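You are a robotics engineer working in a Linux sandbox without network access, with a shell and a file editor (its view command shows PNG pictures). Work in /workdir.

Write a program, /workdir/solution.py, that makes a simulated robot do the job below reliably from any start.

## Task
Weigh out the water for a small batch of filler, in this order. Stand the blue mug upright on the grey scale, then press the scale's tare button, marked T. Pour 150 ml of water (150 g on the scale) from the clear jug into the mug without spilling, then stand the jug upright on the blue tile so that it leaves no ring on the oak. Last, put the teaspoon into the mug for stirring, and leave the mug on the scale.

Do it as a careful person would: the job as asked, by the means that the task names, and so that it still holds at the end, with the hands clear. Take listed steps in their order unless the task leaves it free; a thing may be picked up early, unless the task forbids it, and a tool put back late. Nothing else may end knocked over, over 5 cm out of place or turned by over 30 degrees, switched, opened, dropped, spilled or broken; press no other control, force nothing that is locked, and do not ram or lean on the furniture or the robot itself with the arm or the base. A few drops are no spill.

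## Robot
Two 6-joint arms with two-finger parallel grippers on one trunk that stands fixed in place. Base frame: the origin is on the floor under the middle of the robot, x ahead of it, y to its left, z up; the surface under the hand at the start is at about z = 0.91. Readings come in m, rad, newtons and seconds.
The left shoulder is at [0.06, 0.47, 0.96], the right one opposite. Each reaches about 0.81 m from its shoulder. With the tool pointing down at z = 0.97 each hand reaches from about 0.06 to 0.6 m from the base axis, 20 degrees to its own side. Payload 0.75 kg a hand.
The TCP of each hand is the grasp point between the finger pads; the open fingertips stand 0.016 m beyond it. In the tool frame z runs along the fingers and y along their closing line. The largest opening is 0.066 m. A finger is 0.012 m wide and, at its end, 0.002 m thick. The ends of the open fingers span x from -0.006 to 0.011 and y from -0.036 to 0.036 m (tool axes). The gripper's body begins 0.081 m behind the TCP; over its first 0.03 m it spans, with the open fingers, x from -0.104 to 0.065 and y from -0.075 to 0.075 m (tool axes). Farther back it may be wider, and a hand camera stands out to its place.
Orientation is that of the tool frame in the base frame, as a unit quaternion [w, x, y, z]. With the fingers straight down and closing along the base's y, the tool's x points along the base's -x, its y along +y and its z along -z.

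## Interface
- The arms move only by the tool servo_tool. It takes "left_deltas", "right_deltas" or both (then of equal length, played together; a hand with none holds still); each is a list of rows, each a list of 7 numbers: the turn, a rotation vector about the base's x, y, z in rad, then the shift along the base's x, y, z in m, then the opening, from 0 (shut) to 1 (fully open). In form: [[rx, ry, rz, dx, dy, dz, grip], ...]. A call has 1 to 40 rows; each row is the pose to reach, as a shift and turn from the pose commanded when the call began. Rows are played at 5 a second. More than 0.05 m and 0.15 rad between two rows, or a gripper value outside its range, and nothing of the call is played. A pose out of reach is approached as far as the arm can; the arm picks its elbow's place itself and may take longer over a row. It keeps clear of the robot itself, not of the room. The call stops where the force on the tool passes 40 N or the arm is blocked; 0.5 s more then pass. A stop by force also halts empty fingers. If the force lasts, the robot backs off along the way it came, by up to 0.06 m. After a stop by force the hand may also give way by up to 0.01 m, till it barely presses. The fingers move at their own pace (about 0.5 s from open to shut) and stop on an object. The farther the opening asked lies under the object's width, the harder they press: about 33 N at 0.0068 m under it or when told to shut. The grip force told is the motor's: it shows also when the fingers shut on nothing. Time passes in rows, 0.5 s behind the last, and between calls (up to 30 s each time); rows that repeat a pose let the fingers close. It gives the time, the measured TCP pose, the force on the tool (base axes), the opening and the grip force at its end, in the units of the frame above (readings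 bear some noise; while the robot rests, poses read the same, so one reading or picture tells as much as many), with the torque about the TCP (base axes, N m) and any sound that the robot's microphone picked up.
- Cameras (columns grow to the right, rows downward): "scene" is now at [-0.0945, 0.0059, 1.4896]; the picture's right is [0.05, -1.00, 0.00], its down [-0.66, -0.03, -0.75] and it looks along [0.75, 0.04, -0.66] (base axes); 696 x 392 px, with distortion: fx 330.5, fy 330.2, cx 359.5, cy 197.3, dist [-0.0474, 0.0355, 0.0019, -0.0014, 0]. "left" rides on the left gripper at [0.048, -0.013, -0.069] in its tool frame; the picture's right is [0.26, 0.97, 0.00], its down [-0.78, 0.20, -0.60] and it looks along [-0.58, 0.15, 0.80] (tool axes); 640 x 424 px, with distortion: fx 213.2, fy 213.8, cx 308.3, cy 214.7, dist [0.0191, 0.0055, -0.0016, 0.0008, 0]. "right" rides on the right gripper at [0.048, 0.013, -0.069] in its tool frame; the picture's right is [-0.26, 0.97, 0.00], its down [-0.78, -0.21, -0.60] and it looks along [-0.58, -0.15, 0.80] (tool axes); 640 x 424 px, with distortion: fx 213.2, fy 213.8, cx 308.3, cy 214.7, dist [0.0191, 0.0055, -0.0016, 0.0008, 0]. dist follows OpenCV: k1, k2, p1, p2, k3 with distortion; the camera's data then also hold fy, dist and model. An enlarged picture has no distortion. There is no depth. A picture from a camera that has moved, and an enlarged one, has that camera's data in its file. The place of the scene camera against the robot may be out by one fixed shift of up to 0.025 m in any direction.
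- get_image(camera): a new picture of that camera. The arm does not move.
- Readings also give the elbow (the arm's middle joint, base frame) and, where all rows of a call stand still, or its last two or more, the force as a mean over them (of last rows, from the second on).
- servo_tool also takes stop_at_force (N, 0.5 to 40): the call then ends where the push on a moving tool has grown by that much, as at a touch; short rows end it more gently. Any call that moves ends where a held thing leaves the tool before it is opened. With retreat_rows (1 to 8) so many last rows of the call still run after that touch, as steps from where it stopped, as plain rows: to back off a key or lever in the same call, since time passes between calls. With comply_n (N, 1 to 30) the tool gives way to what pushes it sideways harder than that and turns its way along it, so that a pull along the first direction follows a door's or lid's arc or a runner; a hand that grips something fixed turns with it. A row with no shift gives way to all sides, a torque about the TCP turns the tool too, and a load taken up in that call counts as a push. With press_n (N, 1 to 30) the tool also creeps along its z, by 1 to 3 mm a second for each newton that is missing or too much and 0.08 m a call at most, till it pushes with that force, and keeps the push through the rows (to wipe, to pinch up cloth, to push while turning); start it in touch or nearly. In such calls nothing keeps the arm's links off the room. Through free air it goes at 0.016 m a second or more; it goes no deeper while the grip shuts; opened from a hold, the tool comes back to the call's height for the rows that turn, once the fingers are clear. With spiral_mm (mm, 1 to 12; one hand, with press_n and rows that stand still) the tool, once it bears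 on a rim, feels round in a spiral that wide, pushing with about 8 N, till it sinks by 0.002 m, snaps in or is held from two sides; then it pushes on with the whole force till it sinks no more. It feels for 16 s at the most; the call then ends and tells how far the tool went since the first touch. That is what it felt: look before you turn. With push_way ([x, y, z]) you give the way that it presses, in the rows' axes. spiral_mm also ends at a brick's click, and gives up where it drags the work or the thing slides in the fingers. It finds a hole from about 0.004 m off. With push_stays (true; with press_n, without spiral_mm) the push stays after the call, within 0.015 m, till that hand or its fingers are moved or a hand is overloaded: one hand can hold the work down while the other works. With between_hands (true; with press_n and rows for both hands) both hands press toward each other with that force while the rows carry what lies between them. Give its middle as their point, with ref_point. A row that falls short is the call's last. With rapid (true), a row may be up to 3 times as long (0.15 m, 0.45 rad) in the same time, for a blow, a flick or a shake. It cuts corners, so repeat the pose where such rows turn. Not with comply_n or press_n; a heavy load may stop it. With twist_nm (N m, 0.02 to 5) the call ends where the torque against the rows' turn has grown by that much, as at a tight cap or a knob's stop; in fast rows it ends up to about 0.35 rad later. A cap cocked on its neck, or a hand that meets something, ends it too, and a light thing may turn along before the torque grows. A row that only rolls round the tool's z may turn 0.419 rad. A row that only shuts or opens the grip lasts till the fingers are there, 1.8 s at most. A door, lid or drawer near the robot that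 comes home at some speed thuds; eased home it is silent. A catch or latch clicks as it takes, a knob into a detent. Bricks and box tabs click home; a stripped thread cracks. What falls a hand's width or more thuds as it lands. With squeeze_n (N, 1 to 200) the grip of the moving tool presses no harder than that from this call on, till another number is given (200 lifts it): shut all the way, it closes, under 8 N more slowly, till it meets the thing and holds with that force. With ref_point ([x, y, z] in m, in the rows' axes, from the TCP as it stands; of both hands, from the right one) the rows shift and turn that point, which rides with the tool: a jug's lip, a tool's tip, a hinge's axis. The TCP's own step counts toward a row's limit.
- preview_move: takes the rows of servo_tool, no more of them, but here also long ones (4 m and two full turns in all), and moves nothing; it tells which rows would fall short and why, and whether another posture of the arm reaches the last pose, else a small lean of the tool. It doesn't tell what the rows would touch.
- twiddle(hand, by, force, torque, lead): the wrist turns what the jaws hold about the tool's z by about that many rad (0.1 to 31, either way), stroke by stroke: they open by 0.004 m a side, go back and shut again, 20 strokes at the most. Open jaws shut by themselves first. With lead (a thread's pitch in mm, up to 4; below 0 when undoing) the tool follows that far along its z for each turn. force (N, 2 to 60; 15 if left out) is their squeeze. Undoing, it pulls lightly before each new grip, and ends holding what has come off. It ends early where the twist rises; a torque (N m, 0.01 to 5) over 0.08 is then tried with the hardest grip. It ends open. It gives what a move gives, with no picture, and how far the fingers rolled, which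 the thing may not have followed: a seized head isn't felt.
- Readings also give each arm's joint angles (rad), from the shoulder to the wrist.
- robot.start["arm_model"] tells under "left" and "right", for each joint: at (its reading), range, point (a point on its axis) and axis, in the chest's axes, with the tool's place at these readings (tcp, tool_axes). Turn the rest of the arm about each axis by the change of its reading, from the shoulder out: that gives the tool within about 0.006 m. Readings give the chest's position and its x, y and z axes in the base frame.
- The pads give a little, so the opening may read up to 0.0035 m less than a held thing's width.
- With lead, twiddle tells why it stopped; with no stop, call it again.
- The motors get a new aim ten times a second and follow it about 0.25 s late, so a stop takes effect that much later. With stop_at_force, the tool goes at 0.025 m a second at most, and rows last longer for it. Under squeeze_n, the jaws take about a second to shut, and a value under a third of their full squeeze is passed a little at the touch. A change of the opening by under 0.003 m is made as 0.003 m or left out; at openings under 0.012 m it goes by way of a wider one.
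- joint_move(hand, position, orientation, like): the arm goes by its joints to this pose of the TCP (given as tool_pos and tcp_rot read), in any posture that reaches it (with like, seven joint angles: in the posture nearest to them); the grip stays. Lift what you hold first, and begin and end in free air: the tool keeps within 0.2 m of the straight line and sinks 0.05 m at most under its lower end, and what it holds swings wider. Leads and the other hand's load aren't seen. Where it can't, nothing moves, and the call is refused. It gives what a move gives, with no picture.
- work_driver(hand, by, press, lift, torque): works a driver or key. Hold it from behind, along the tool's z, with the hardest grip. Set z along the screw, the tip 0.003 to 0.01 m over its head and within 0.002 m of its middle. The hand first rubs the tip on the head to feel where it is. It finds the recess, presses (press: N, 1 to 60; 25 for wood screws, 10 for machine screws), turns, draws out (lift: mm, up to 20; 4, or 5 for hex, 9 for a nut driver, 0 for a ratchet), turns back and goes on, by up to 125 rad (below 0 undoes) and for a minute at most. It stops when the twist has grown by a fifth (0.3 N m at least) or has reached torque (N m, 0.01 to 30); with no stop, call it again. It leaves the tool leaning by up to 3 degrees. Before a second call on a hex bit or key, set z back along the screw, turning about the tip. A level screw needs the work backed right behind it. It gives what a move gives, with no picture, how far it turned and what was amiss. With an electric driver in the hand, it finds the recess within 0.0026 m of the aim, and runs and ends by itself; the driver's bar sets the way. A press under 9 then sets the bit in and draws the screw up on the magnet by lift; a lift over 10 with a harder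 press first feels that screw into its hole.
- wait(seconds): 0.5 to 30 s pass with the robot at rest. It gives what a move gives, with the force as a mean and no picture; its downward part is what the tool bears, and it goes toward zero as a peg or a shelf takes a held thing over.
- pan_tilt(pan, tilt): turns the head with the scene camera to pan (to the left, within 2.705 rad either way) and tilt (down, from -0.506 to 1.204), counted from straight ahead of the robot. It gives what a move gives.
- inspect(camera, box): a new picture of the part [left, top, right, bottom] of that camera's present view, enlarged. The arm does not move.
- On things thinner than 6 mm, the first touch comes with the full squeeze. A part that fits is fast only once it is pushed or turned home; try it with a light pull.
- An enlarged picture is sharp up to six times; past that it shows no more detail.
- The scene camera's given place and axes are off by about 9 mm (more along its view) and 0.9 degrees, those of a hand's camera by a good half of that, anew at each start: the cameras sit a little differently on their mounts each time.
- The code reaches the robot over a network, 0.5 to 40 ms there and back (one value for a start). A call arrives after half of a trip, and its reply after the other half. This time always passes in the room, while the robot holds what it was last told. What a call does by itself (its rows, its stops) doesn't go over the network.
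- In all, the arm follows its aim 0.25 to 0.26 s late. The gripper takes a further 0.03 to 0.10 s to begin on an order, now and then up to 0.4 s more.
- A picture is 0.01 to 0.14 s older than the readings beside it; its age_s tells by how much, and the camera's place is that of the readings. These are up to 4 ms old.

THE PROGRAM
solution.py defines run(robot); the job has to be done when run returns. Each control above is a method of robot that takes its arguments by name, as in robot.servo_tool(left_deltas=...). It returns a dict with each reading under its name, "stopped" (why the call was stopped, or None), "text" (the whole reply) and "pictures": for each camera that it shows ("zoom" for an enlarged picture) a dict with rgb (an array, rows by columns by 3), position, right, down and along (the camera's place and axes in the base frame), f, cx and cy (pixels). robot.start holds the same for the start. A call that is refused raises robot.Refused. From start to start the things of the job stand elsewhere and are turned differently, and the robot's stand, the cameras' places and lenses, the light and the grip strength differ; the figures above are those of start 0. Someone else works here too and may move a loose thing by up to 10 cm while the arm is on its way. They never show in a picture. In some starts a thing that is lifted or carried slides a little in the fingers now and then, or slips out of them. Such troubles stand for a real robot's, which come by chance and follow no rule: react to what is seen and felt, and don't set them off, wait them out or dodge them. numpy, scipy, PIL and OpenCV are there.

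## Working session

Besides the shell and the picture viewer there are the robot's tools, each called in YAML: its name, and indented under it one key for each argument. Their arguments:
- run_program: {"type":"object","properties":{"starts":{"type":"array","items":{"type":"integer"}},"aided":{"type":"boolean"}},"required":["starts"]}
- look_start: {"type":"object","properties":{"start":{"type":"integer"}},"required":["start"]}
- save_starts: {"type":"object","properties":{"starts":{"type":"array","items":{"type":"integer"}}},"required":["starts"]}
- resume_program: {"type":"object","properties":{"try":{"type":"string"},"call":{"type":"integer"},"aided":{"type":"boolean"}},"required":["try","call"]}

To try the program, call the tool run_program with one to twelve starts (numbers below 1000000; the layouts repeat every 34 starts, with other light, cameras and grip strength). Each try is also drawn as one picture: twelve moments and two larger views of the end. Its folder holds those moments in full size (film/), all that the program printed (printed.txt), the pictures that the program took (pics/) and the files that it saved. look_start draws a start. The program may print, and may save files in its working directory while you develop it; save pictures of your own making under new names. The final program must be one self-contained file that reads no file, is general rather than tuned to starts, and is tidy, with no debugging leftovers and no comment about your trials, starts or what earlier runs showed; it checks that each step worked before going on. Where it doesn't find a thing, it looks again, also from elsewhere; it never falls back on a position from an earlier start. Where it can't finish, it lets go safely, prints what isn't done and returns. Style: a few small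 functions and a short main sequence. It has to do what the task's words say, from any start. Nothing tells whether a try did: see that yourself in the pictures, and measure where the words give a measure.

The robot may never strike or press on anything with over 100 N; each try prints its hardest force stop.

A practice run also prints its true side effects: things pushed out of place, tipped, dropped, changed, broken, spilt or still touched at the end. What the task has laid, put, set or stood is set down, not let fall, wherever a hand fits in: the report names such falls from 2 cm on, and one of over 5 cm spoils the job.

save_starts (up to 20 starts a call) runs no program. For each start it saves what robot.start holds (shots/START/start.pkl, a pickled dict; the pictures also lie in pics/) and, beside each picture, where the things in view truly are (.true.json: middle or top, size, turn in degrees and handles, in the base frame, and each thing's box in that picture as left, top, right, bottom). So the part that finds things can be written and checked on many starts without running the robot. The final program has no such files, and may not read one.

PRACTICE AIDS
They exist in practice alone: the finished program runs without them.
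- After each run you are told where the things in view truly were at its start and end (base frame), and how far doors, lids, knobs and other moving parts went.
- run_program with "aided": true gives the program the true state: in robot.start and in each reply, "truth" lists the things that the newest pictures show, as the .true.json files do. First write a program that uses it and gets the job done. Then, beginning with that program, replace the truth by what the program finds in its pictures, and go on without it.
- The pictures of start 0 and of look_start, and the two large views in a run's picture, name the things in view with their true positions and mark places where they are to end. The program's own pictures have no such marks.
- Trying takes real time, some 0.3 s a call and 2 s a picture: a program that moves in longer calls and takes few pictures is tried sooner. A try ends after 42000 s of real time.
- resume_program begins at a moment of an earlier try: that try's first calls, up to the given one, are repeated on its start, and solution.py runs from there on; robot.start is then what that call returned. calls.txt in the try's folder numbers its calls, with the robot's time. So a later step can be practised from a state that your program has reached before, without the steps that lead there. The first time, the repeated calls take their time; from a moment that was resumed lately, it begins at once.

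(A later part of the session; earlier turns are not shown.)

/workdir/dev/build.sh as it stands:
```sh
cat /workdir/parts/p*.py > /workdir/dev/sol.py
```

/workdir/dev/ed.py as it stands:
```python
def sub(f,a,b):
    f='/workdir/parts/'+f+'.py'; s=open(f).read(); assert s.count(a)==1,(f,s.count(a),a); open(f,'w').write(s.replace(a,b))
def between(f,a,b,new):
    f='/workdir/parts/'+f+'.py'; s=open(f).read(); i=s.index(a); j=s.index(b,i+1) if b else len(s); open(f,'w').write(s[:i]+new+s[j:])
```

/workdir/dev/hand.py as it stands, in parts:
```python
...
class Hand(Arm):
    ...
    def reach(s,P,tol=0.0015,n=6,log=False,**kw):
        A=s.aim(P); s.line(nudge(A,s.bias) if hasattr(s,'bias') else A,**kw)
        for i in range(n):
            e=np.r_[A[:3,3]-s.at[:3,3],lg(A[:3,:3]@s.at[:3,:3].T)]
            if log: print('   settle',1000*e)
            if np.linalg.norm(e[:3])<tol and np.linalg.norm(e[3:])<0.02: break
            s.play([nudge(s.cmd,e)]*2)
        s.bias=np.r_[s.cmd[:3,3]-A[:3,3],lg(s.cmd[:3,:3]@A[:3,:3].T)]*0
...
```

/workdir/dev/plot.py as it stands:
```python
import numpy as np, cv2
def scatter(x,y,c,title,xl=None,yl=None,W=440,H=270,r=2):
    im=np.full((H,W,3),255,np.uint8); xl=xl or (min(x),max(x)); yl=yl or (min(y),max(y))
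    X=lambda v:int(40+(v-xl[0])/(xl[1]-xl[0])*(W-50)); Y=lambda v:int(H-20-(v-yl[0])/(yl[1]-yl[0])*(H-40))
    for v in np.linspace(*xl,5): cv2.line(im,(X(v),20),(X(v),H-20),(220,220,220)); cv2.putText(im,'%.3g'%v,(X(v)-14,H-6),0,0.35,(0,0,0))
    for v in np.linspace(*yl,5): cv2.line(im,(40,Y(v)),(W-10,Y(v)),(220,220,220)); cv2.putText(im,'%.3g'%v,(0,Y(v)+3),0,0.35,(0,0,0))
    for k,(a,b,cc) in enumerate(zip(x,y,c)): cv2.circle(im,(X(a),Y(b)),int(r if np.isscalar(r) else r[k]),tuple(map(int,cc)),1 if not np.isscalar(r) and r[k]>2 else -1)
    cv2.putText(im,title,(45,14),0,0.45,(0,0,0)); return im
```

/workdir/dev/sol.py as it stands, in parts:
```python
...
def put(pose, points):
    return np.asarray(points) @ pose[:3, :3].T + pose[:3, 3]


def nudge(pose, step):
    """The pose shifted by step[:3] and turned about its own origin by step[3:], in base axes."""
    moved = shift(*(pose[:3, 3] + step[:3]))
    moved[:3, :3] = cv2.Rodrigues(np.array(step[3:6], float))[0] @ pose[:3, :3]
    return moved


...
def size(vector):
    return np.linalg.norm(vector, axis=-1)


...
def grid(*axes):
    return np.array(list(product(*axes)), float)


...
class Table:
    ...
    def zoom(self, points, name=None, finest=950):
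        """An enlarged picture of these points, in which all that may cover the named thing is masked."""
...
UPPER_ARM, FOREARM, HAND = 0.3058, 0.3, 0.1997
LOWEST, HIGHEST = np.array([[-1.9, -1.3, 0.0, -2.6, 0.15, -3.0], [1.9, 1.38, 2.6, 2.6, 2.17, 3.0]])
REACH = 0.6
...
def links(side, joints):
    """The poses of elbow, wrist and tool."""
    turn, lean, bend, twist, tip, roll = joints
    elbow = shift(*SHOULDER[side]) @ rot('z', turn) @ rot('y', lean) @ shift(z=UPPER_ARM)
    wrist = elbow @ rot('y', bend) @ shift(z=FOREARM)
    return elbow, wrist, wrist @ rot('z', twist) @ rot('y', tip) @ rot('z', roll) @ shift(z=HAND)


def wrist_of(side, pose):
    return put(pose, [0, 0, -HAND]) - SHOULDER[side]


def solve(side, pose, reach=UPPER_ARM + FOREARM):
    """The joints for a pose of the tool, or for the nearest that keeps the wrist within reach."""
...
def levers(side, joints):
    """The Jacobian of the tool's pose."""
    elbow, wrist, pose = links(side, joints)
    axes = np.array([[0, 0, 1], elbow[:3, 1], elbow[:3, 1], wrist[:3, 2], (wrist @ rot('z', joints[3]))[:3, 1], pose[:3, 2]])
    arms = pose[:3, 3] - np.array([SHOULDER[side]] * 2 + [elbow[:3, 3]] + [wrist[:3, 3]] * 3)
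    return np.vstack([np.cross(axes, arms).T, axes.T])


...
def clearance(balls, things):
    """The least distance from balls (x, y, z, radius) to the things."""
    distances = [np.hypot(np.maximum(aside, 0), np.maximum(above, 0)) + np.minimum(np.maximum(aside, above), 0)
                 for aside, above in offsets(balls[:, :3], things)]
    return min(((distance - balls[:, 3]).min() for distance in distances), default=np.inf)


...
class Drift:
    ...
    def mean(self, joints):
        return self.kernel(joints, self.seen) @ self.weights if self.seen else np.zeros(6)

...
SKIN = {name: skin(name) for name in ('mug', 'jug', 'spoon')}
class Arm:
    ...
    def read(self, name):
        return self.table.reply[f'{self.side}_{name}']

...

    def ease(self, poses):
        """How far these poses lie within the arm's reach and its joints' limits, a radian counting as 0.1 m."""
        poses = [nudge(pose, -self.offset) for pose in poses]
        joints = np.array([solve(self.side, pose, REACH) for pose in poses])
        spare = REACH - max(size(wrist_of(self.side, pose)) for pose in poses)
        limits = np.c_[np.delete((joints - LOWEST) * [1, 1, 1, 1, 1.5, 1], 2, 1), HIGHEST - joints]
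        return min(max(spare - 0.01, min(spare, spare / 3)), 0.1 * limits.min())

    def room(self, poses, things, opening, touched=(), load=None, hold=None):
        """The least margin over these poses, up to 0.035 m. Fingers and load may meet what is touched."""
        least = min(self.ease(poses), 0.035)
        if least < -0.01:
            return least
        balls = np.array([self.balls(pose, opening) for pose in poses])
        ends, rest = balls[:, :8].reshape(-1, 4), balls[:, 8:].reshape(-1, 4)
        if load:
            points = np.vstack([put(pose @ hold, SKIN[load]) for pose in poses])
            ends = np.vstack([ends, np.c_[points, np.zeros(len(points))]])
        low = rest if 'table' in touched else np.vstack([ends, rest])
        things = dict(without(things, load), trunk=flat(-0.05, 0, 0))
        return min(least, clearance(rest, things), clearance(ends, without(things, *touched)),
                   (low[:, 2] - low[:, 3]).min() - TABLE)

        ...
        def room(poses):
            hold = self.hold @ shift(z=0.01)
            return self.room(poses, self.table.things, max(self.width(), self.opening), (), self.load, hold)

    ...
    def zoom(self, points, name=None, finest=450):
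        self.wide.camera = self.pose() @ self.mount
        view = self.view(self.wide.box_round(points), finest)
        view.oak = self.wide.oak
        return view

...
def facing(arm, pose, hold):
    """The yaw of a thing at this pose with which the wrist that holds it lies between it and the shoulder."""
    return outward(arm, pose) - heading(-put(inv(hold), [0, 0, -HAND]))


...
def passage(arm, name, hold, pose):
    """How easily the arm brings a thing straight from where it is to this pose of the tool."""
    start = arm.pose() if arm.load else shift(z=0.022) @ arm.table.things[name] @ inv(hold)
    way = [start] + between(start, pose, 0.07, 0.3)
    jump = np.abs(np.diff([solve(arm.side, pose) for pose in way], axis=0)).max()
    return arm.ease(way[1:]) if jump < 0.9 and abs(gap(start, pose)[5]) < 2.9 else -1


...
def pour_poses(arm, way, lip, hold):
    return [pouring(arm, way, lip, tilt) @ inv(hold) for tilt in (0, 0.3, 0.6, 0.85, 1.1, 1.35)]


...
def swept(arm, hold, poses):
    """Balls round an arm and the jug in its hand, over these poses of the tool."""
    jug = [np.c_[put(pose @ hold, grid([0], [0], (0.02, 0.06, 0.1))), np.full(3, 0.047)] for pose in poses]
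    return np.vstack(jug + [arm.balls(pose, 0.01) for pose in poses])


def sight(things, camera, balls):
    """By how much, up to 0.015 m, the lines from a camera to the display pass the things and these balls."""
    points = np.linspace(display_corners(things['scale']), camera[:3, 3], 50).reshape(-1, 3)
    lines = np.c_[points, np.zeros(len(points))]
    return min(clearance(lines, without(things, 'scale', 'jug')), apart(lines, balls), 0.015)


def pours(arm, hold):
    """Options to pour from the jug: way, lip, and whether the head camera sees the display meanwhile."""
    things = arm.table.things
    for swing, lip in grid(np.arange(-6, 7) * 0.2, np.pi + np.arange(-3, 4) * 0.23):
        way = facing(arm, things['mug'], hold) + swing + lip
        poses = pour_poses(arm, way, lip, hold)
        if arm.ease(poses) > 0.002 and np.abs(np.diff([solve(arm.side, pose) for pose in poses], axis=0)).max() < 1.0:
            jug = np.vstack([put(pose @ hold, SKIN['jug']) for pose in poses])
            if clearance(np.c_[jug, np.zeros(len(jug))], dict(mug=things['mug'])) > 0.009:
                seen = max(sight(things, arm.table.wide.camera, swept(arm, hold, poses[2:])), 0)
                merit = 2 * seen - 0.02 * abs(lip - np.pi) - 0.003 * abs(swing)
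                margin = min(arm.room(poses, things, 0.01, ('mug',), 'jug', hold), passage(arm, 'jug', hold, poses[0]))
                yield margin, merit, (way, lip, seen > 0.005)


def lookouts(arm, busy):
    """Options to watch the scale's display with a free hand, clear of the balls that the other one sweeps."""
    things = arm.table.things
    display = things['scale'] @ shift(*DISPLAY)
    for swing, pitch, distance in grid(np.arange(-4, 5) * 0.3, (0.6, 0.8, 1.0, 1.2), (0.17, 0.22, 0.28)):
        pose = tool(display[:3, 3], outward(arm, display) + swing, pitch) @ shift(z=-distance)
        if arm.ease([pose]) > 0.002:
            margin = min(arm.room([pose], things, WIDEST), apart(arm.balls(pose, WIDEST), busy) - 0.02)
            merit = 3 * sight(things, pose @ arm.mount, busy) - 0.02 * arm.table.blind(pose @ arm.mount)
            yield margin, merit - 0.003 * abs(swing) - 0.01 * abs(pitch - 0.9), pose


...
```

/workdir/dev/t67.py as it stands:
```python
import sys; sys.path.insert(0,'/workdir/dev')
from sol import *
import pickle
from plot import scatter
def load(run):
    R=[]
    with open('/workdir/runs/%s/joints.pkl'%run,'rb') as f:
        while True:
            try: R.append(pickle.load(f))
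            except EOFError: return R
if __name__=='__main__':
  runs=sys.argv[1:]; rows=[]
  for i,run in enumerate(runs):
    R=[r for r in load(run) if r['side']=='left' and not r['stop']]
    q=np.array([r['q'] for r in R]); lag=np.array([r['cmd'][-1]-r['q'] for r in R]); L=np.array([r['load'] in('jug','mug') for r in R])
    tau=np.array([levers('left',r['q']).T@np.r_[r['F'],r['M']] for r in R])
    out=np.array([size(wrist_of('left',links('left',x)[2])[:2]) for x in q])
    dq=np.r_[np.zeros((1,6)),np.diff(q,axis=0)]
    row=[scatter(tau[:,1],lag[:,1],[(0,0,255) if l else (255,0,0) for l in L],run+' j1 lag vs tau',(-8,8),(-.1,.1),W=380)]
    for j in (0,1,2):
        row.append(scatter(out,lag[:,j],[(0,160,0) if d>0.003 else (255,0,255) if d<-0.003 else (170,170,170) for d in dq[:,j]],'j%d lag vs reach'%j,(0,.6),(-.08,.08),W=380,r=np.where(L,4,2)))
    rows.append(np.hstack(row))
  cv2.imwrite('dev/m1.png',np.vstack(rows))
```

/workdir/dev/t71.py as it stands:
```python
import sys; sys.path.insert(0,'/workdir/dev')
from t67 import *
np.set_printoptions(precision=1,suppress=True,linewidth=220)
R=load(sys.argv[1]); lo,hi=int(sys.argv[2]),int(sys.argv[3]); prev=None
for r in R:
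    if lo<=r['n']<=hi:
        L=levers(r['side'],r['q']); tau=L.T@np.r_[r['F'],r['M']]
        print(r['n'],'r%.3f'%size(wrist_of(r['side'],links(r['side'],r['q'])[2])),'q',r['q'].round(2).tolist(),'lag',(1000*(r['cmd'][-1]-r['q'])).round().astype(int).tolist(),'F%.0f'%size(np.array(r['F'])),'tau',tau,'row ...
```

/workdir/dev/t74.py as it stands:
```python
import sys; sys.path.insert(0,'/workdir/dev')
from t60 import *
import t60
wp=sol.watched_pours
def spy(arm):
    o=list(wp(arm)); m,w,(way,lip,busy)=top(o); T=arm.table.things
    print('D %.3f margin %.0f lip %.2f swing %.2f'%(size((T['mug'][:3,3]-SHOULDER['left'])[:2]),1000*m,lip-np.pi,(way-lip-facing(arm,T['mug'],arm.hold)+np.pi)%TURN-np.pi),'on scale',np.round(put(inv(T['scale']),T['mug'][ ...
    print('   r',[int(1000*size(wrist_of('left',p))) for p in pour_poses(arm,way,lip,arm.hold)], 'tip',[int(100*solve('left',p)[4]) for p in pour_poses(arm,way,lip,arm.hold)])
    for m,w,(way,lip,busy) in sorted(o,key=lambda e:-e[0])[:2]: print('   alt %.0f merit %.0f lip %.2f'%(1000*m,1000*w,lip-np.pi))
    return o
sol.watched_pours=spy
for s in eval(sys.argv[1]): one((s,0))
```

```bash
cd /workdir; cat > dev/t76.py <<'EOF'
import sys,glob; sys.path.insert(0,'/workdir/dev')
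from t67 import *
for d in sorted(glob.glob('/workdir/runs/%s_*'%sys.argv[1])):
    R=[r for r in load(d.split('/')[-1]) if r['load']=='jug']
    rr=np.array([size(wrist_of(r['side'],links(r['side'],r['q'])[2])) for r in R]); lag=np.array([r['cmd'][-1][1]-r['q'][1] for r in R]); F=np.array([size(np.array(r['F'])) for r in R])
    err=np.array([r['goal'][1]-r['q'][1] for r in R]); t1=np.array([(levers(r['side'],r['q']).T@np.r_[r['F'],r['M']])[1] for r in R]); reach=np.array([-levers(r['side'],r['q'])[2,1] for r in R])
    k=lag.argmin(); n0=open(d+'/log.txt').read().split('>> stream')[1].split('STEP')[0]; n0=[l.split()[-1] for l in n0.split('\n') if 'read_display' in l].count('0')
    print(d.split('_')[-1],'rmax %.3f reach %.3f Fmax %.0f minlag %.0f (n%d reach %.3f) err %.0f tau %.1f stops %d dry steps %d'%(rr.max(),reach.max(),F.max(),1000*lag[k],R[k]['n'],reach[k],1000*err.min(),t1.max(),sum(bool(r['stop']) for r in R),n0))
EOF
python dev/t76.py 053; grep -n ">> stream" runs/053_start19/log.txt; python dev/t71.py 053_start19 395 450 | cut -c1-160 | head -40
```

```text
start10 rmax 0.542 reach 0.654 Fmax 29 minlag -58 (n125 reach 0.635) err -307 tau 7.9 stops 0 dry steps 16
start103 rmax 0.566 reach 0.709 Fmax 32 minlag -67 (n190 reach 0.702) err -48 tau 8.6 stops 0 dry steps 14
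start106 rmax 0.562 reach 0.696 Fmax 32 minlag -61 (n189 reach 0.688) err -115 tau 7.7 stops 0 dry steps 16
start13 rmax 0.559 reach 0.673 Fmax 28 minlag -58 (n185 reach 0.662) err -95 tau 7.6 stops 0 dry steps 15
start17 rmax 0.563 reach 0.725 Fmax 30 minlag -62 (n228 reach 0.717) err -42 tau 8.8 stops 0 dry steps 18
start19 rmax 0.583 reach 0.745 Fmax 36 minlag -140 (n246 reach 0.725) err -108 tau 13.3 stops 18 dry steps 12
start34 rmax 0.550 reach 0.692 Fmax 30 minlag -64 (n170 reach 0.670) err -55 tau 8.9 stops 0 dry steps 16
start37 rmax 0.545 reach 0.676 Fmax 28 minlag -59 (n238 reach 0.672) err -79 tau 7.9 stops 0 dry steps 15
start43 rmax 0.556 reach 0.662 Fmax 29 minlag -53 (n200 reach 0.640) err -140 tau 8.2 stops 0 dry steps 15
start52 rmax 0.570 reach 0.720 Fmax 34 minlag -66 (n144 reach 0.678) err -93 tau 8.4 stops 0 dry steps 15
start69 rmax 0.579 reach 0.719 Fmax 35 minlag -63 (n358 reach 0.710) err -81 tau 9.0 stops 0 dry steps 15
start71 rmax 0.553 reach 0.675 Fmax 28 minlag -59 (n194 reach 0.661) err -64 tau 6.6 stops 0 dry steps 15
802:   >> stream
395 r0.573 q [-0.61, 0.97, 0.66, -0.6, 0.34, 0.59] lag [7, -10, 26, -34, -1, 14] F6 tau [-0.2 -1.3 -1.5  0.2 -0.6  0.3] rows 1 sag [-6. 45.] 
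396 r0.573 q [-0.61, 0.97, 0.66, -0.62, 0.35, 0.6] lag [6, -9, 23, -25, 3, 12] F2 tau [-1.  -1.4 -0.8  0.2 -0.1  0.3] rows 1 sag [-2. 45.] 
402 r0.572 q [-0.63, 0.96, 0.67, -0.48, 0.29, 0.57] lag [0, -79, 57, -55, -23, 43] F34 tau [ 4.2  7.2  0.2  0.5 -1.4  0.1] rows 3 sag [-2. 45.] 
403 r0.570 q [-0.66, 0.93, 0.69, -0.35, 0.25, 0.55] lag [-3, -79, 53, 5, -25, -18] F28 tau [ 3.3  6.9  0.8  0.4 -0.6  0.1] rows 3 sag [-2. 45.] 
404 r0.571 q [-0.68, 0.92, 0.69, -0.12, 0.24, 0.43] lag [-3, -81, 55, 26, -30, -39] F27 tau [ 1.7  5.8  0.2  0.2 -0.5  0. ] rows 3 sag [-2. 45.] 
405 r0.570 q [-0.71, 0.91, 0.69, 0.12, 0.23, 0.3] lag [-3, -86, 55, 44, -27, -60] F13 tau [0.8 7.3 3.5 0.1 1.3 0.1] rows 3 sag [-2. 45.] 
406 r0.571 q [-0.72, 0.9, 0.69, 0.19, 0.23, 0.27] lag [-4, -87, 54, 62, -22, -80] F11 tau [1.1 7.5 4.5 0.1 1.6 0.1] rows 1 sag [-2. 45.] 
407 r0.570 q [-0.72, 0.88, 0.69, 0.23, 0.22, 0.22] lag [-6, -84, 71, 98, -35, -113] F34 tau [-2.2  5.7 -1.  -0.  -1.2  0.1] rows 1 sag [-27.  60.] 
408 r0.570 q [-0.72, 0.87, 0.69, 0.24, 0.21, 0.23] lag [-6, -83, 67, 102, -27, -118] F33 tau [-2.6  5.5 -0.8 -0.1 -1.   0.1] rows 1 sag [-28.  60.] 
409 r0.569 q [-0.72, 0.87, 0.7, 0.26, 0.21, 0.21] lag [-5, -81, 62, 79, -18, -94] F33 tau [-2.9  5.7 -0.9  0.1 -1.6  0.2] rows 1 sag [-28.  60.] 
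410 r0.568 q [-0.72, 0.87, 0.71, 0.27, 0.22, 0.19] lag [-4, -33, 51, 64, -19, -84] F9 tau [ 0.1 -0.6 -1.5  0.1 -0.6  0.1] rows 1 sag [-28.  60.] 
411 r0.568 q [-0.72, 0.87, 0.71, 0.28, 0.21, 0.19] lag [-4, -29, 44, 60, -16, -76] F10 tau [-0.5 -0.1 -1.4  0.1 -0.7  0.1] rows 1 sag [-25.  60.] 
416 r0.568 q [-0.73, 0.86, 0.71, 0.35, 0.2, 0.18] lag [-4, -84, 54, 101, -20, -117] F20 tau [-0.9  7.6  2.5 -0.1  0.6  0.1] rows 2 sag [-25.  60.] 
417 r0.568 q [-0.73, 0.86, 0.71, 0.35, 0.21, 0.18] lag [-4, -83, 54, 101, -12, -117] F21 tau [-2.2  8.1  2.6  0.   0.1  0.2] rows 1 sag [-27.  60.] 
418 r0.568 q [-0.73, 0.86, 0.71, 0.33, 0.21, 0.19] lag [-5, -82, 54, 113, -10, -129] F21 tau [-2.7  7.9  2.5 -0.   0.   0.2] rows 1 sag [-27.  60.] 
419 r0.568 q [-0.73, 0.86, 0.71, 0.34, 0.21, 0.18] lag [-4, -82, 54, 109, -8, -124] F15 tau [-1.6  7.6  3.3  0.   0.6  0.2] rows 1 sag [-27.  60.] 
420 r0.568 q [-0.73, 0.86, 0.71, 0.34, 0.21, 0.18] lag [-5, -81, 54, 110, -6, -125] F15 tau [-1.2  7.3  3.   0.   0.5  0.2] rows 1 sag [-27.  60.] 
421 r0.567 q [-0.74, 0.86, 0.72, 0.39, 0.22, 0.13] lag [0, -31, 52, 59, -13, -76] F1 tau [-0.9  0.  -0.   0.2 -0.1  0.2] rows 1 sag [-27.  60.] 
422 r0.567 q [-0.74, 0.86, 0.72, 0.42, 0.22, 0.12] lag [-2, -52, 54, 90, -20, -102] F7 tau [0.6 2.9 1.1 0.  0.2 0.1] rows 1 sag [-27.  60.] 
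423 r0.567 q [-0.74, 0.86, 0.72, 0.38, 0.2, 0.17] lag [0, -52, 54, 128, -21, -146] F13 tau [-2.6  3.8  0.8  0.  -0.   0.2] rows 1 sag [-27.  60.] 
424 r0.568 q [-0.74, 0.86, 0.71, 0.41, 0.21, 0.14] lag [1, -52, 55, 103, -15, -115] F12 tau [-2.4  3.7  0.8  0.  -0.5  0.2] rows 1 sag [-27.  60.] 
425 r0.567 q [-0.74, 0.86, 0.72, 0.42, 0.21, 0.13] lag [1, -52, 54, 91, -23, -105] F5 tau [1.4 2.7 2.3 0.1 1.3 0.1] rows 1 sag [-27.  60.] 
426 r0.568 q [-0.74, 0.86, 0.71, 0.43, 0.21, 0.12] lag [1, -52, 55, 85, -25, -100] F7 tau [1.6 3.1 2.9 0.  1.4 0. ] rows 1 sag [-27.  60.] 
427 r0.568 q [-0.74, 0.86, 0.71, 0.42, 0.21, 0.12] lag [1, -53, 56, 86, -29, -101] F7 tau [1.3 3.4 3.  0.1 1.5 0.1] rows 1 sag [-27.  60.] 
429 r0.567 q [-0.74, 0.86, 0.72, 0.44, 0.21, 0.13] lag [-5, -72, 55, 135, -22, -150] F8 tau [ 1.3  5.9  3.7 -0.   1.5  0. ] rows 1 sag [-27.  60.] 
431 r0.568 q [-0.75, 0.86, 0.71, 0.48, 0.21, 0.11] lag [-6, -85, 61, 153, -15, -162] F16 tau [-0.7  7.8  3.1 -0.1  0.5  0.1] rows 1 sag [-27.  60.] 
432 r0.568 q [-0.75, 0.85, 0.71, 0.49, 0.22, 0.1] lag [-5, -81, 59, 140, -21, -155] F13 tau [ 0.5  7.5  3.6 -0.1  0.8  0. ] rows 1 sag [-29.  60.] 
433 r0.567 q [-0.75, 0.85, 0.72, 0.52, 0.2, 0.08] lag [-4, -32, 58, 118, -20, -134] F8 tau [1.3 0.2 1.3 0.2 0.9 0.2] rows 1 sag [-29.  60.] 
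434 r0.568 q [-0.75, 0.85, 0.71, 0.49, 0.21, 0.11] lag [-3, -29, 58, 146, -13, -163] F8 tau [0.4 0.2 1.2 0.1 0.5 0.2] rows 1 sag [-25.  60.] 
435 r0.568 q [-0.75, 0.85, 0.71, 0.49, 0.21, 0.1] lag [-3, -28, 59, 139, -11, -156] F5 tau [ 1.2 -1.5 -0.3  0.1  0.2  0. ] rows 1 sag [-22.  60.] 
436 r0.568 q [-0.75, 0.85, 0.71, 0.52, 0.21, 0.08] lag [-6, -28, 59, 117, -12, -129] F2 tau [ 0.2 -0.9 -0.4  0.2 -0.1  0.2] rows 1 sag [-21.  60.] 
438 r0.567 q [-0.76, 0.85, 0.72, 0.55, 0.22, 0.06] lag [-6, -46, 59, 142, -15, -152] F9 tau [-1.3  2.5  0.5  0.1 -0.1  0.2] rows 1 sag [-21.  60.] 
439 r0.567 q [-0.76, 0.85, 0.72, 0.54, 0.21, 0.08] lag [-7, -46, 59, 157, -21, -170] F3 tau [0.1 2.5 1.5 0.1 0.7 0.1] rows 1 sag [-21.  60.] 
440 r0.568 q [-0.76, 0.85, 0.71, 0.54, 0.21, 0.08] lag [-6, -46, 60, 154, -23, -166] F6 tau [0.2 2.2 2.2 0.1 1.  0.2] rows 1 sag [-21.  60.] 
441 r0.567 q [-0.76, 0.85, 0.72, 0.54, 0.21, 0.08] lag [-6, -46, 59, 160, -24, -171] F7 tau [-0.6  1.6  0.2 -0.   0.   0. ] rows 1 sag [-21.  60.] 
442 r0.567 q [-0.76, 0.85, 0.72, 0.54, 0.21, 0.08] lag [-6, -46, 59, 160, -24, -171] F7 tau [-0.9  1.8  0.3 -0.   0.   0.1] rows 1 sag [-21.  60.] 
443 r0.568 q [-0.76, 0.85, 0.71, 0.55, 0.21, 0.07] lag [-5, -47, 60, 150, -20, -163] F11 tau [-1.7  1.9 -0.2 -0.  -0.3  0. ] rows 1 sag [-21.  60.] 
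445 r0.567 q [-0.76, 0.85, 0.72, 0.62, 0.2, 0.02] lag [-6, -63, 58, 141, -5, -148] F12 tau [-1.3  4.9  1.7 -0.1 -0.   0. ] rows 1 sag [-21.  60.] 
446 r0.567 q [-0.76, 0.85, 0.72, 0.6, 0.21, 0.04] lag [-7, -79, 58, 159, -5, -170] F15 tau [-1.9  8.1  3.7 -0.1  0.4  0.2] rows 1 sag [-21.  60.] 
447 r0.567 q [-0.76, 0.85, 0.72, 0.59, 0.22, 0.06] lag [-6, -81, 60, 172, -8, -182] F15 tau [-1.7  8.4  3.9 -0.1  0.5  0.2] rows 1 sag [-23.  60.] 
```

```bash
cd /workdir; cat > dev/t77.py <<'EOF'
import sys,glob,pickle; sys.path.insert(0,'/workdir/dev')
from t67 import *
S=pickle.load(open(glob.glob('/workdir/shots/*/start.pkl')[0],'rb')); print([j['range'] for j in S['arm_model']['left']['joints']] if 'joints' in S['arm_model']['left'] else S['arm_model']['left'])
R=[r for d in sorted(glob.glob('/workdir/runs/053_*')) for r in load(d.split('/')[-1]) if not r['stop']]
c=np.array([r['cmd'][-1] for r in R]); q=np.array([r['q'] for r in R]); F=np.array([size(np.array(r['F'])) for r in R])
for lo,hi in zip([0,.15,.18,.21,.24,.27,.3,.35,.4,.5,.7],[.15,.18,.21,.24,.27,.3,.35,.4,.5,.7,3]):
    m=(c[:,4]>lo)&(c[:,4]<=hi)
    if m.any(): print(lo,hi,m.sum(),'mean',(1000*(c-q)[m].mean(0)).round(),'sd',(1000*(c-q)[m].std(0)).round())
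EOF
python dev/t77.py
```

```text
{'at': [-0.00175, -0.33528, 0.0, 1.58511, 0.00052, 1.90031, -0.00384], 'range': [[-3.05433, 3.05433], [-1.81514, 1.22173], [0.0, 0.0], [0.03491, 3.10669], [-3.05433, 3.05433], [-1.8326, 2.19911], [-3.05433, 3.05433]], 'point': [[0.06, 0.47, -0.048], [0.06, 0.47, 0.0], [0.06, 0.47, 0.0], [0.0175, 0.4699, 0.3029], [0.2073, 0.4703, 0.366], [0.3022, 0.4704, 0.3975], [0.3013, 0.4704, 0.2928]], 'axis': [[0.0, 0.0, -1.0], [-0.0018, 1.0, 0.0], [0.0, 0.0, 0.0], [-0.0018, 1.0, 0.0], [-0.9489, -0.0017, -0.3155], [-0.0016, 1.0, -0.0005], [0.0086, 0.0005, 1.0]], 'slides': [False, False, False, False, False, False, False], 'tcp': [0.3005, 0.4703, 0.1978], 'tool_axes': [[-1.0, 0.0014, 0.0078], [0.0014, 1.0, -0.0005], [-0.0078, -0.0005, -1.0]]}
0 0.15 1 mean [   3.   -1.  -10. -120.   -2.  109.] sd [0. 0. 0. 0. 0. 0.]
0.15 0.18 1 mean [   3.   -3.  -11. -103.   -2.   96.] sd [0. 0. 0. 0. 0. 0.]
0.18 0.21 55 mean [  -3.  -53.   51.   94.  -13. -106.] sd [ 3. 29. 15. 64. 12. 70.]
0.21 0.24 37 mean [  -4.  -55.   54.  111.   -4. -124.] sd [ 4. 21. 14. 77.  9. 80.]
0.24 0.27 36 mean [ -2. -30.  20.  51.   1. -57.] sd [ 6. 26. 35. 84. 13. 88.]
0.27 0.3 36 mean [ -1. -23.   7.   9.   2. -10.] sd [ 5. 29. 29. 83. 16. 83.]
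0.3 0.35 156 mean [ -1. -17.  -2. -11.  -1.   8.] sd [ 5. 25. 20. 58. 14. 57.]
0.35 0.4 134 mean [ -1. -19.  -3. -18.  -1.  16.] sd [ 4. 24. 16. 48. 14. 46.]
0.4 0.5 223 mean [ -2. -26. -10.  -3.  -4.  -2.] sd [ 7. 25. 14. 28. 14. 28.]
0.5 0.7 517 mean [ -1. -17. -16.   1.   2.  -2.] sd [ 6. 22. 11. 16. 12. 17.]
0.7 3 1735 mean [  1. -13.  -6.   1.  -4.   3.] sd [ 9. 20. 18. 13. 14. 15.]
```

View /workdir/runs/053_start34/pics/301_zoom.png

```text
The path /workdir/runs/053_start34/pics/301_zoom.png does not exist. Please provide a valid path.
```

```bash
cd /workdir; cat > /tmp/e1.py <<'EOF'
import sys; sys.path.insert(0,'dev')
from ed import *
sub('p4',"-2.6, 0.15, -3.0]","-2.6, 0.2, -3.0]")
sub('p5',"np.delete((joints - LOWEST) * [1, 1, 1, 1, 1.5, 1], 2, 1)","np.delete(joints - LOWEST, 2, 1)")
between('p6','def pours(','def lookouts(','''def pours(arm, hold):
    """Options to pour from the jug: way, lip, and whether the head camera sees the display meanwhile.

    The pour begins well short of full stretch, where lifting the jug would trip the force limit.
    """
    things = arm.table.things
    for swing, lip in grid(np.arange(-6, 7) * 0.2, np.pi + np.arange(-3, 4) * 0.23):
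        way = facing(arm, things['mug'], hold) + swing + lip
        poses = pour_poses(arm, way, lip, hold)
        if arm.ease(poses) > 0.002 and np.abs(np.diff([solve(arm.side, pose) for pose in poses], axis=0)).max() < 1.0:
            jug = np.vstack([put(pose @ hold, SKIN['jug']) for pose in poses])
            if clearance(np.c_[jug, np.zeros(len(jug))], dict(mug=things['mug'])) > 0.009:
                seen = max(sight(things, arm.table.wide.camera, swept(arm, hold, poses[2:])), 0)
                merit = 2 * seen - 0.02 * abs(lip - np.pi) - 0.003 * abs(swing)
                margin = min(arm.room(poses, things, 0.01, ('mug',), 'jug', hold), passage(arm, 'jug', hold, poses[0]),
                             arm.spare(poses[:1], 0.025))
                yield margin, merit, (way, lip, seen > 0.005)


''')
between('p5','    def ease(','    def room(','''    def spare(self, poses, reserve=0.0):
        """How far these poses lie within the arm's reach, less a reserve; the last centimetres count little."""
        spare = REACH - max(size(wrist_of(self.side, pose) - self.offset[:3]) for pose in poses)
        return max(spare - 0.01 - reserve, min(spare, spare / (3 + 100 * reserve)))

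    def ease(self, poses):
        """How far these poses lie within the arm's reach and its joints' limits, a radian counting as 0.1 m."""
        joints = np.array([solve(self.side, nudge(pose, -self.offset), REACH) for pose in poses])
        return min(self.spare(poses), 0.1 * np.c_[np.delete(joints - LOWEST, 2, 1), HIGHEST - joints].min())

''')
EOF
python /tmp/e1.py; sh dev/build.sh; OMP_NUM_THREADS=1 python dev/t74.py "[1,13,17,19,4,8,12,18,14]" | grep -v alt | sed -E 's/n[0-9]+ [0-9]+\/[0-9]+,? ?//g' | cut -c1-150; ls runs/053_start34/pics | grep zoom.png | tail -32 | head -8;  sed -n 505,522p runs/053_start34/log.txt | cut -c1-80
```

```text
D 0.776 margin 8 lip -0.69 swing 0.20 on scale [-0.042 -0.028  0.018]
   r [558, 564, 572, 576, 575, 574] tip [47, 58, 68, 74, 76, 79]
 1/0  ok r mug p0.75, r mug p0.60, l jug p1.20, l jug p0.35 loop-1.92, r spoon p1.40 ['taju:8', 'popo:8'] 8s
D 0.729 margin 25 lip -0.46 swing 0.20 on scale [0.    0.021 0.018]
   r [519, 529, 541, 548, 548, 550] tip [45, 59, 72, 80, 85, 88]
13/0  ok r mug p1.05, l jug p1.20, l jug p0.35 loop-1.72, r spoon p1.40 [] 9s
D 0.746 margin 24 lip -0.46 swing 0.20 on scale [-0.042 -0.028  0.018]
   r [535, 545, 557, 564, 564, 566] tip [46, 60, 72, 79, 83, 85]
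17/0  ok r mug p1.05, r mug p0.75, l jug p1.20, l jug p0.35 loop-1.72, r spoon p1.40 [] 10s
D 0.749 margin 21 lip -0.46 swing 0.20 on scale [-0.042 -0.028  0.018]
   r [537, 547, 559, 566, 567, 568] tip [47, 61, 73, 79, 83, 85]
19/0  ok r mug p1.20, l jug p1.20, l jug p0.35 loop-1.72, r spoon p1.40 [] 9s
D 0.732 margin 25 lip -0.46 swing 0.20 on scale [-0.042 -0.014  0.018]
   r [522, 532, 544, 551, 551, 553] tip [45, 60, 72, 80, 84, 88]
 4/0  ok r mug p1.20, r mug p0.75, l jug p0.35 loop-1.72, l spoon p1.57 [] 7s
D 0.731 margin 25 lip -0.46 swing 0.20 on scale [-0.007  0.     0.018]
   r [520, 530, 542, 550, 550, 551] tip [45, 60, 72, 80, 84, 88]
 8/0  ok r mug p1.20, r mug p0.60, l jug p1.20, l jug p0.35 loop-1.72, r spoon p1.20 ['tasp:12', 'remu:12'] 13s
D 0.729 margin 15 lip -0.69 swing 0.20 on scale [0.    0.014 0.018]
   r [541, 539, 538, 537, 532, 529] tip [47, 57, 69, 78, 86, 93]
12/0  ok r mug p0.90, l jug p0.35 loop-1.72, r spoon p1.57 [] 5s
D 0.683 margin 12 lip 0.00 swing -0.40 on scale [-0.042 -0.028  0.018]
   r [506, 521, 542, 558, 567, 578] tip [44, 38, 49, 63, 73, 85]
18/0  ok r mug p0.60, l jug p0.35 loop-1.92, l spoon p1.40 ['taju:12', 'popo:12'] 3s
D 0.679 margin 34 lip -0.46 swing 0.40 on scale [0.    0.014 0.018]
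   r [480, 503, 529, 545, 550, 555] tip [73, 95, 113, 123, 128, 131]
14/0  ok r mug p0.90, l jug p1.45, l jug p0.50 loop-1.72, l spoon p1.00 [] 10s
365_zoom.png
366_zoom.png
367_zoom.png
368_zoom.png
369_zoom.png
370_zoom.png
371_zoom.png
372_zoom.png
   -- read_display 0.19 1
   >> watch
295 servo_tool t331.3 l n38 p[ 526.5   45.7 1070. ] F[-12.3  11.4  -3.1] w65.8
296 get_image left
   -- register  n140 [-3.5 -0.2  2.2  5.2 -3.8  6.5]
297 inspect left
   -- read_display 0.97 172
298 servo_tool t340.1 l n38 p[ 282.1  498.2 1191.9] F[10.5  0.3 10.6] w65.8
299 inspect scene
   -- match mug 0.61
   -- locate mug (541 -26 928 y-170 t0) 0.60
   -- update mug True (541 -26 928 y-170 t0)
300 inspect scene
301 inspect scene
   -- locate spoon (723 11 910 y-169 t0) 0.75
302 inspect scene
   -- locate spoon (684 -146 910 y128 t0) 0.22
   -- search spoon (723 11 910 y-169 t0)
```

```bash
cd /workdir; ls runs/053_start34/pics | head -3; ls runs/053_start34/pics | wc -l; grep -n -B2 "locate spoon (72" runs/053_start34/log.txt | tail -4; python - <<'EOF'
import cv2,glob,numpy as np
fs=sorted(glob.glob('/workdir/runs/053_start34/pics/*zoom.png'))
print(fs[:3],len(fs))
EOF
```

```text
000_left.json
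000_left.png
000_right.json
370
--
763-372 inspect scene
764-   -- match spoon 0.72
765:   -- locate spoon (723 11 910 y-169 t0) 0.72
['/workdir/runs/053_start34/pics/006_zoom.png', '/workdir/runs/053_start34/pics/007_zoom.png', '/workdir/runs/053_start34/pics/008_zoom.png'] 145
```

View /workdir/runs/053_start34/pics/372_zoom.png

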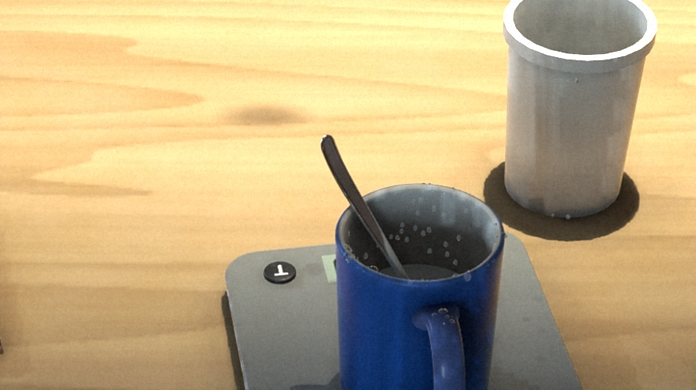

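```bash
cd /workdir; for f in runs/0{37,38,39,4?,53}_start*/log.txt; do awk '/STEP stand the mug/{exit} /locate spoon/{if($NF>m)m=$NF} END{if(m)print m}' $f; done | sort -n | uniq -c | tr '\n' ' ' | tr -s ' '; echo; grep -h "match spoon" runs/053_*/log.txt | awk '{print $NF}' | sort -n | head -20 | tr '\n' ' '; awk '/STEP pour/{f=1} /STEP stand the jug/{f=0} f' runs/053_start17/log.txt | grep -E ">>|track|spin|update (jug|mug)" | cut -c1-135 | head -12;  awk '/STEP pour/{f=1} /STEP stand the jug/{f=0} f' runs/053_start43/log.txt | grep -E ">>|track|spin|update (jug|mug)|H\[" | cut -c1-135 | head -32
```

```text
 2 0.59 1 0.62 2 0.64 3 0.66 4 0.67 1 0.69 2 0.70 3 0.72 3 0.75 2 0.77 4 0.78 1 0.80 4 0.83 1 0.84 1 0.88 1 0.91 
None None 0.08 0.09 0.11 0.2 0.26 0.31 0.31 0.31 0.33 0.34 0.36 0.36 0.36 0.36 0.38 0.38 0.39 0.41    -- update mug True (600 -59 928 y-166 t0)
   -- update jug True (469 90 910 y-165 t0)
   >> take jug
   -- spin jug (469 90 910 y-165 t0) (469 90 910 y-165 t0)
   -- track 13 (461 86 924 y-169 t6) ERR [-0.2 -2.1 -2.8] yaw -166 tilt 6
   -- update mug True (600 -59 928 y-166 t0)
   >> recover
   >> put_back
   -- track 2 (460 86 924 y-168 t7) ERR [-0.6 -2.2 -3.8] yaw -166 tilt 6
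   -- track 10 (454 87 931 y-168 t11) ERR [-0.8 -2.2 -7.2] yaw -166 tilt 6
   >> set_down
   -- track 6 (464 89 929 y-165 t2) ERR [-0.3  0.7 -0.7] yaw -163 tilt 4
   -- update mug True (571 81 928 y-128 t0)
   -- update jug True (390 366 910 y88 t0)
   >> take jug
   -- spin jug (390 366 910 y88 t0) (390 366 910 y88 t0)
175 servo_tool t225.5 l n3 p[ 389.5  435.3 1010. ] F[  3.6   0.5 -13.3] w11.1 H[ 16 -46  25] t11 f912
   -- track 23 (384 379 923 y85 t11) ERR [-1.3 -0.9 -0.6] yaw 85 tilt 11
179 servo_tool t228.6 l n2 p[ 389.5  435.2 1025.6] F[  3.4   0.2 -12. ] w11.1 H[ 15 -46  25] t11 f928
   -- track 3 (384 378 938 y85 t10) ERR [-1.2  0.1 -0.6] yaw 85 tilt 11
   -- update mug True (571 81 928 y-128 t0)
184 servo_tool t232.5 l n3 p[ 426.7  422.9 1024.2] F[-11.8   0.3  -4.8] w11.1 H[ 15 -46  25] t10 f928
185 servo_tool t233.6 l n3 p[ 464.8  409.2 1022.3] F[-11.6  -0.7  -5.2] w11.1 H[ 16 -46  25] t8 f928
186 servo_tool t234.7 l n3 p[ 501.3  390.5 1019.6] F[-13.4   1.   -2.8] w11.1 H[ 16 -47  25] t7 f927
187 servo_tool t235.8 l n3 p[ 531.7  355.4 1019.5] F[-14.2   0.2  -5.2] w11.1 H[ 16 -46  24] t6 f929
188 servo_tool t236.9 l n3 p[ 561.6  322.  1035.3] F[-15.6   1.5  -5.6] w11.1 H[ 15 -47  25] t5 f948
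189 servo_tool t238.1 l n3 p[ 591.8  287.6 1032.9] F[-16.    2.7  -4.9] w11.1 H[ 16 -48  25] t4 f948
190 servo_tool t239.2 l n3 p[ 621.7  253.3 1030.3] F[-19.3   3.8  -5.5] w11.1 H[ 16 -47  26] t3 f947
191 servo_tool t240.3 l n3 p[ 652.5  220.7 1041.4] F[-21.9   5.   -6.2] w11.1 H[ 16 -48  25] t2 f959
192 servo_tool t241.0 l n1 p[ 655.2  229.7 1041.3] F[-14.3   2.2  -3.1] w11.1 H[ 15 -48  25] t2 f960
   -- track 4 (625 168 965 y58 t2) ERR [-2.3 -0.9  2.6] yaw 59 tilt 2
198 servo_tool t244.0 l n3 p[ 652.7  223.8 1053.4] F[ 6.4 -0.4 -9.3] w11.1 H[ 14 -48  25] t9 f959
199 servo_tool t245.1 l n3 p[ 650.2  217.1 1069.3] F[ 8.7 -1.  -8.9] w11.1 H[ 14 -48  25] t16 f964
200 servo_tool t246.2 l n3 p[ 647.   210.8 1083.3] F[  1.7  -0.8 -13.1] w11.1 H[ 14 -48  25] t23 f968
201 servo_tool t247.6 l n3 p[ 641.6  201.7 1099. ] F[  2.4   0.  -11.6] w11.1 H[ 14 -49  25] t29 f976
202 servo_tool t248.3 l n1 p[ 640.8  198.3 1102.5] F[  2.1   0.4 -12.3] w11.1 H[ 14 -49  25] t31 f977
203 servo_tool t249.0 l n1 p[ 637.2  200.9 1100.1] F[21.8 -8.  -1. ] w11.1 H[ 13 -49  24] t32 f975
204 servo_tool t249.7 l n1 p[ 638.1  201.9 1104. ] F[  0.3  -0.8 -11.8] w11.1 H[ 13 -48  24] t32 f979
   -- track 4 (629 184 1003 y58 t32) ERR [-3.3 -0.8  2.1] yaw 60 tilt 32
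209 servo_tool t252.2 l n2 p[ 634.5  197.6 1107. ] F[ 25.9 -11.4   3.7] w11.1 H[ 13 -49  25] t34 f979
   >> stream
210 servo_tool t253.1 l n1 p[ 634.   196.4 1111.6] F[ 5.4 -1.  -9.9] w11.1 H[ 13 -49  24] t36 f982
212 servo_tool t253.8 l n1 p[ 632.6  193.9 1115.9] F[  0.7   0.3 -11.4] w11.1 H[ 13 -48  24] t37 f985
214 servo_tool t254.6 l n1 p[ 631.7  192.7 1117.5] F[  3.6  -1.3 -11.2] w11.1 H[ 13 -49  25] t39 f986awk: fatal: cannot open file `runs/037_start*/log.txt' for reading: No such file or directory
```

```bash
cd /workdir; awk '/STEP pour/{f=1} /STEP stand the jug/{f=0} f' runs/053_start43/log.txt | grep -E ">>|track|spin|update (jug|mug)|H\[|read_d" | cut -c1-135 | awk '/>> recover/{r=NR} {a[NR]=$0} END{for(i=r-16;i<r+34;i++)print a[i]}' | sed -E 's/servo_tool //' | tr -s ' '
```

```text
 -- read_display 0.95 74
255 t270.7 l n1 p[ 609.3 153.5 1150.1] F[-3.7 4. -1.1] w11.1 H[ 12 -49 23] t68 f1012
 -- read_display 0.94 90
257 t271.5 l n1 p[ 607.7 151.5 1151.9] F[-1.2 2.8 0. ] w11.1 H[ 12 -49 23] t70 f1016
 -- read_display 0.93 102
259 t272.2 l n1 p[ 606.3 149.6 1152.5] F[-11.9 11.4 -7.9] w11.1 H[ 12 -49 24] t71 f1016
 -- read_display 0.93 116
261 t272.9 l n1 p[ 605.1 147.3 1151.8] F[-15.7 15.3 -10.3] w10.9 H[ 11 -48 23] t72 f1018
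 -- read_display 0.94 127
263 t273.7 l n1 p[ 603.1 145.1 1153.9] F[-14. 13.2 -7.6] w10.9 H[ 11 -48 23] t74 f1020
 -- read_display 0.93 140
265 t274.9 l n2 p[ 612.4 160.8 1142.3] F[ 18.6 -15.2 3.8] w10.9 H[ 12 -49 24] t63 f1004
 -- read_display 0.93 151
268 t278.1 l n3 p[ 618.3 171.3 1135.7] F[ 22.4 -16.3 5.8] w10.9 H[ 12 -49 24] t53 f997
269 t279.2 l n3 p[ 625.6 183.6 1124.3] F[ 23.4 -14.1 6.6] w10.9 H[ 12 -49 23] t44 f989
270 t280.3 l n3 p[ 632.1 198.4 1108.8] F[10.9 -6.1 5.1] w9.0 H[ 14 -48 23] t35 f980
 >> recover
 >> put_back
 -- track 15 (624 186 1007 y68 t36) ERR [-3.4 -1.3 3.4] yaw 67 tilt 35
 >> set_down tile
274 t283.3 l n3 p[ 658.6 223.9 1077.3] F[-8.6 2.7 -0.2] w9.0 H[ 14 -47 23] t30 f954
275 t284.4 l n3 p[ 685.3 248.5 1047.1] F[ 2.6 -1.4 5.3] w9.0 H[ 14 -47 24] t25 f930
276 t285.5 l n3 p[ 686.4 287.6 1035.9] F[24.4 -3.4 -1.4] w9.0 H[ 15 -46 24] t18 f927
277 t286.8 l n3 p[ 685.8 326.2 1026.6] F[21.7 -2.7 -4.7] w9.0 H[ 16 -45 24] t12 f927
278 t287.9 l n3 p[ 686.5 365.8 1022.5] F[19.2 -1. -3.9] w9.0 H[ 16 -45 25] t6 f933
279 t289.1 l n3 p[ 687.7 403.7 1009. ] F[ 1.4 -0.3 3.9] w9.0 H[ 18 -45 24] t1 f930
280 t289.8 l n1 p[ 691.5 405.6 1014.4] F[-16.2 -2.1 0.3] w9.0 H[ 18 -45 23] t1 f935
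 -- track 5 (694 335 939 y85 t1) ERR [0.5 0.7 1.7] yaw 87 tilt 1
286 t292.4 l n2 p[ 688.2 406. 1008.2] F[19.6 2.8 -5.8] w9.0 H[ 17 -45 24] t1 f928
287 t293.1 l n1 p[ 686.4 405.5 1002.2] F[2.2 0.7 4.4] w9.0 H[ 18 -45 23] t1 f922
288 t293.8 l n1 p[687.1 405.3 998. ] F[2.7 1.8 3.4] w9.0 H[ 18 -44 24] t1 f918
289 t294.5 l n1 p[687.1 405.3 997.7] F[2. 1.2 5.4] w9.0 H[ 19 -45 24] t1 f917
291 t295.7 l n3 p[ 686.1 405.7 1014.3] F[ 1.6 -1.1 -10.4] w9.0 H[ 17 -45 24] t1 f934
292 t296.4 l n1 p[ 683.4 405.6 1011.8] F[20.3 0. -5.9] w9.0 H[ 18 -45 23] t1 f931
293 t297.1 l n1 p[ 684.8 404.5 1013.9] F[ 0.6 0.8 -9.4] w9.0 H[ 18 -45 23] t2 f933
294 t297.8 l n1 p[ 686.1 404.1 1014.9] F[-16.5 0.2 -0.5] w9.0 H[ 18 -45 24] t2 f934
295 t298.7 l n1 p[ 684.3 401.8 1011.2] F[1.8 0. 3.5] w9.0 H[ 18 -45 23] t1 f931
296 t299.4 l n1 p[ 684.4 402.8 1010. ] F[ 9. -0.6 -6.8] w9.0 H[ 18 -45 23] t1 f929
297 t300.2 l n1 p[ 685.4 404.2 1011.3] F[12.9 1.7 -6.4] w9.0 H[ 18 -45 24] t1 f931
298 t300.9 l n1 p[ 687. 404.7 1005.3] F[ 1.3 -0.5 3.6] w9.0 H[ 17 -45 24] t2 f924
299 t301.6 l n1 p[ 686.8 404.4 1000.6] F[1.6 0.1 3.7] w9.0 H[ 18 -45 23] t2 f919
300 t302.3 l n1 p[686.9 404.5 998.9] F[ 2.3 -0.4 4.4] w9.0 H[ 19 -45 23] t2 f918
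301 t303.0 l n1 p[686.7 405.6 998.2] F[ 2.4 -0.2 6.7] w9.0 H[ 18 -46 23] t2 f917
303 t304.2 l n3 p[ 688.4 406.1 1010.9] F[ 0.8 0.4 -10.6] w9.0 H[ 18 -45 24] t2 f930
304 t304.9 l n1 p[ 688. 405.9 1015.9] F[ 2.2 -0.4 -10.1] w9.0 H[ 18 -45 24] t2 f935
305 t305.6 l n1 p[ 687.3 404.6 1015.7] F[16.3 0.2 -7.3] w9.0 H[ 18 -45 23] t2 f935
306 t306.3 l n1 p[ 684.7 403.3 1012.9] F[16.7 0.7 -7.3] w9.0 H[ 18 -45 24] t1 f932
307 t307.1 l n1 p[ 684.7 402.9 1006. ] F[0.6 0.9 3.8] w9.0 H[ 17 -45 23] t1 f926
308 t307.8 l n1 p[ 684.3 402.8 1001.8] F[3.1 0.2 4. ] w9.0 H[ 19 -45 23] t1 f921
309 t308.5 l n1 p[684.7 403.3 998.5] F[2.2 0.9 4.3] w9.0 H[ 18 -45 24] t1 f918
```

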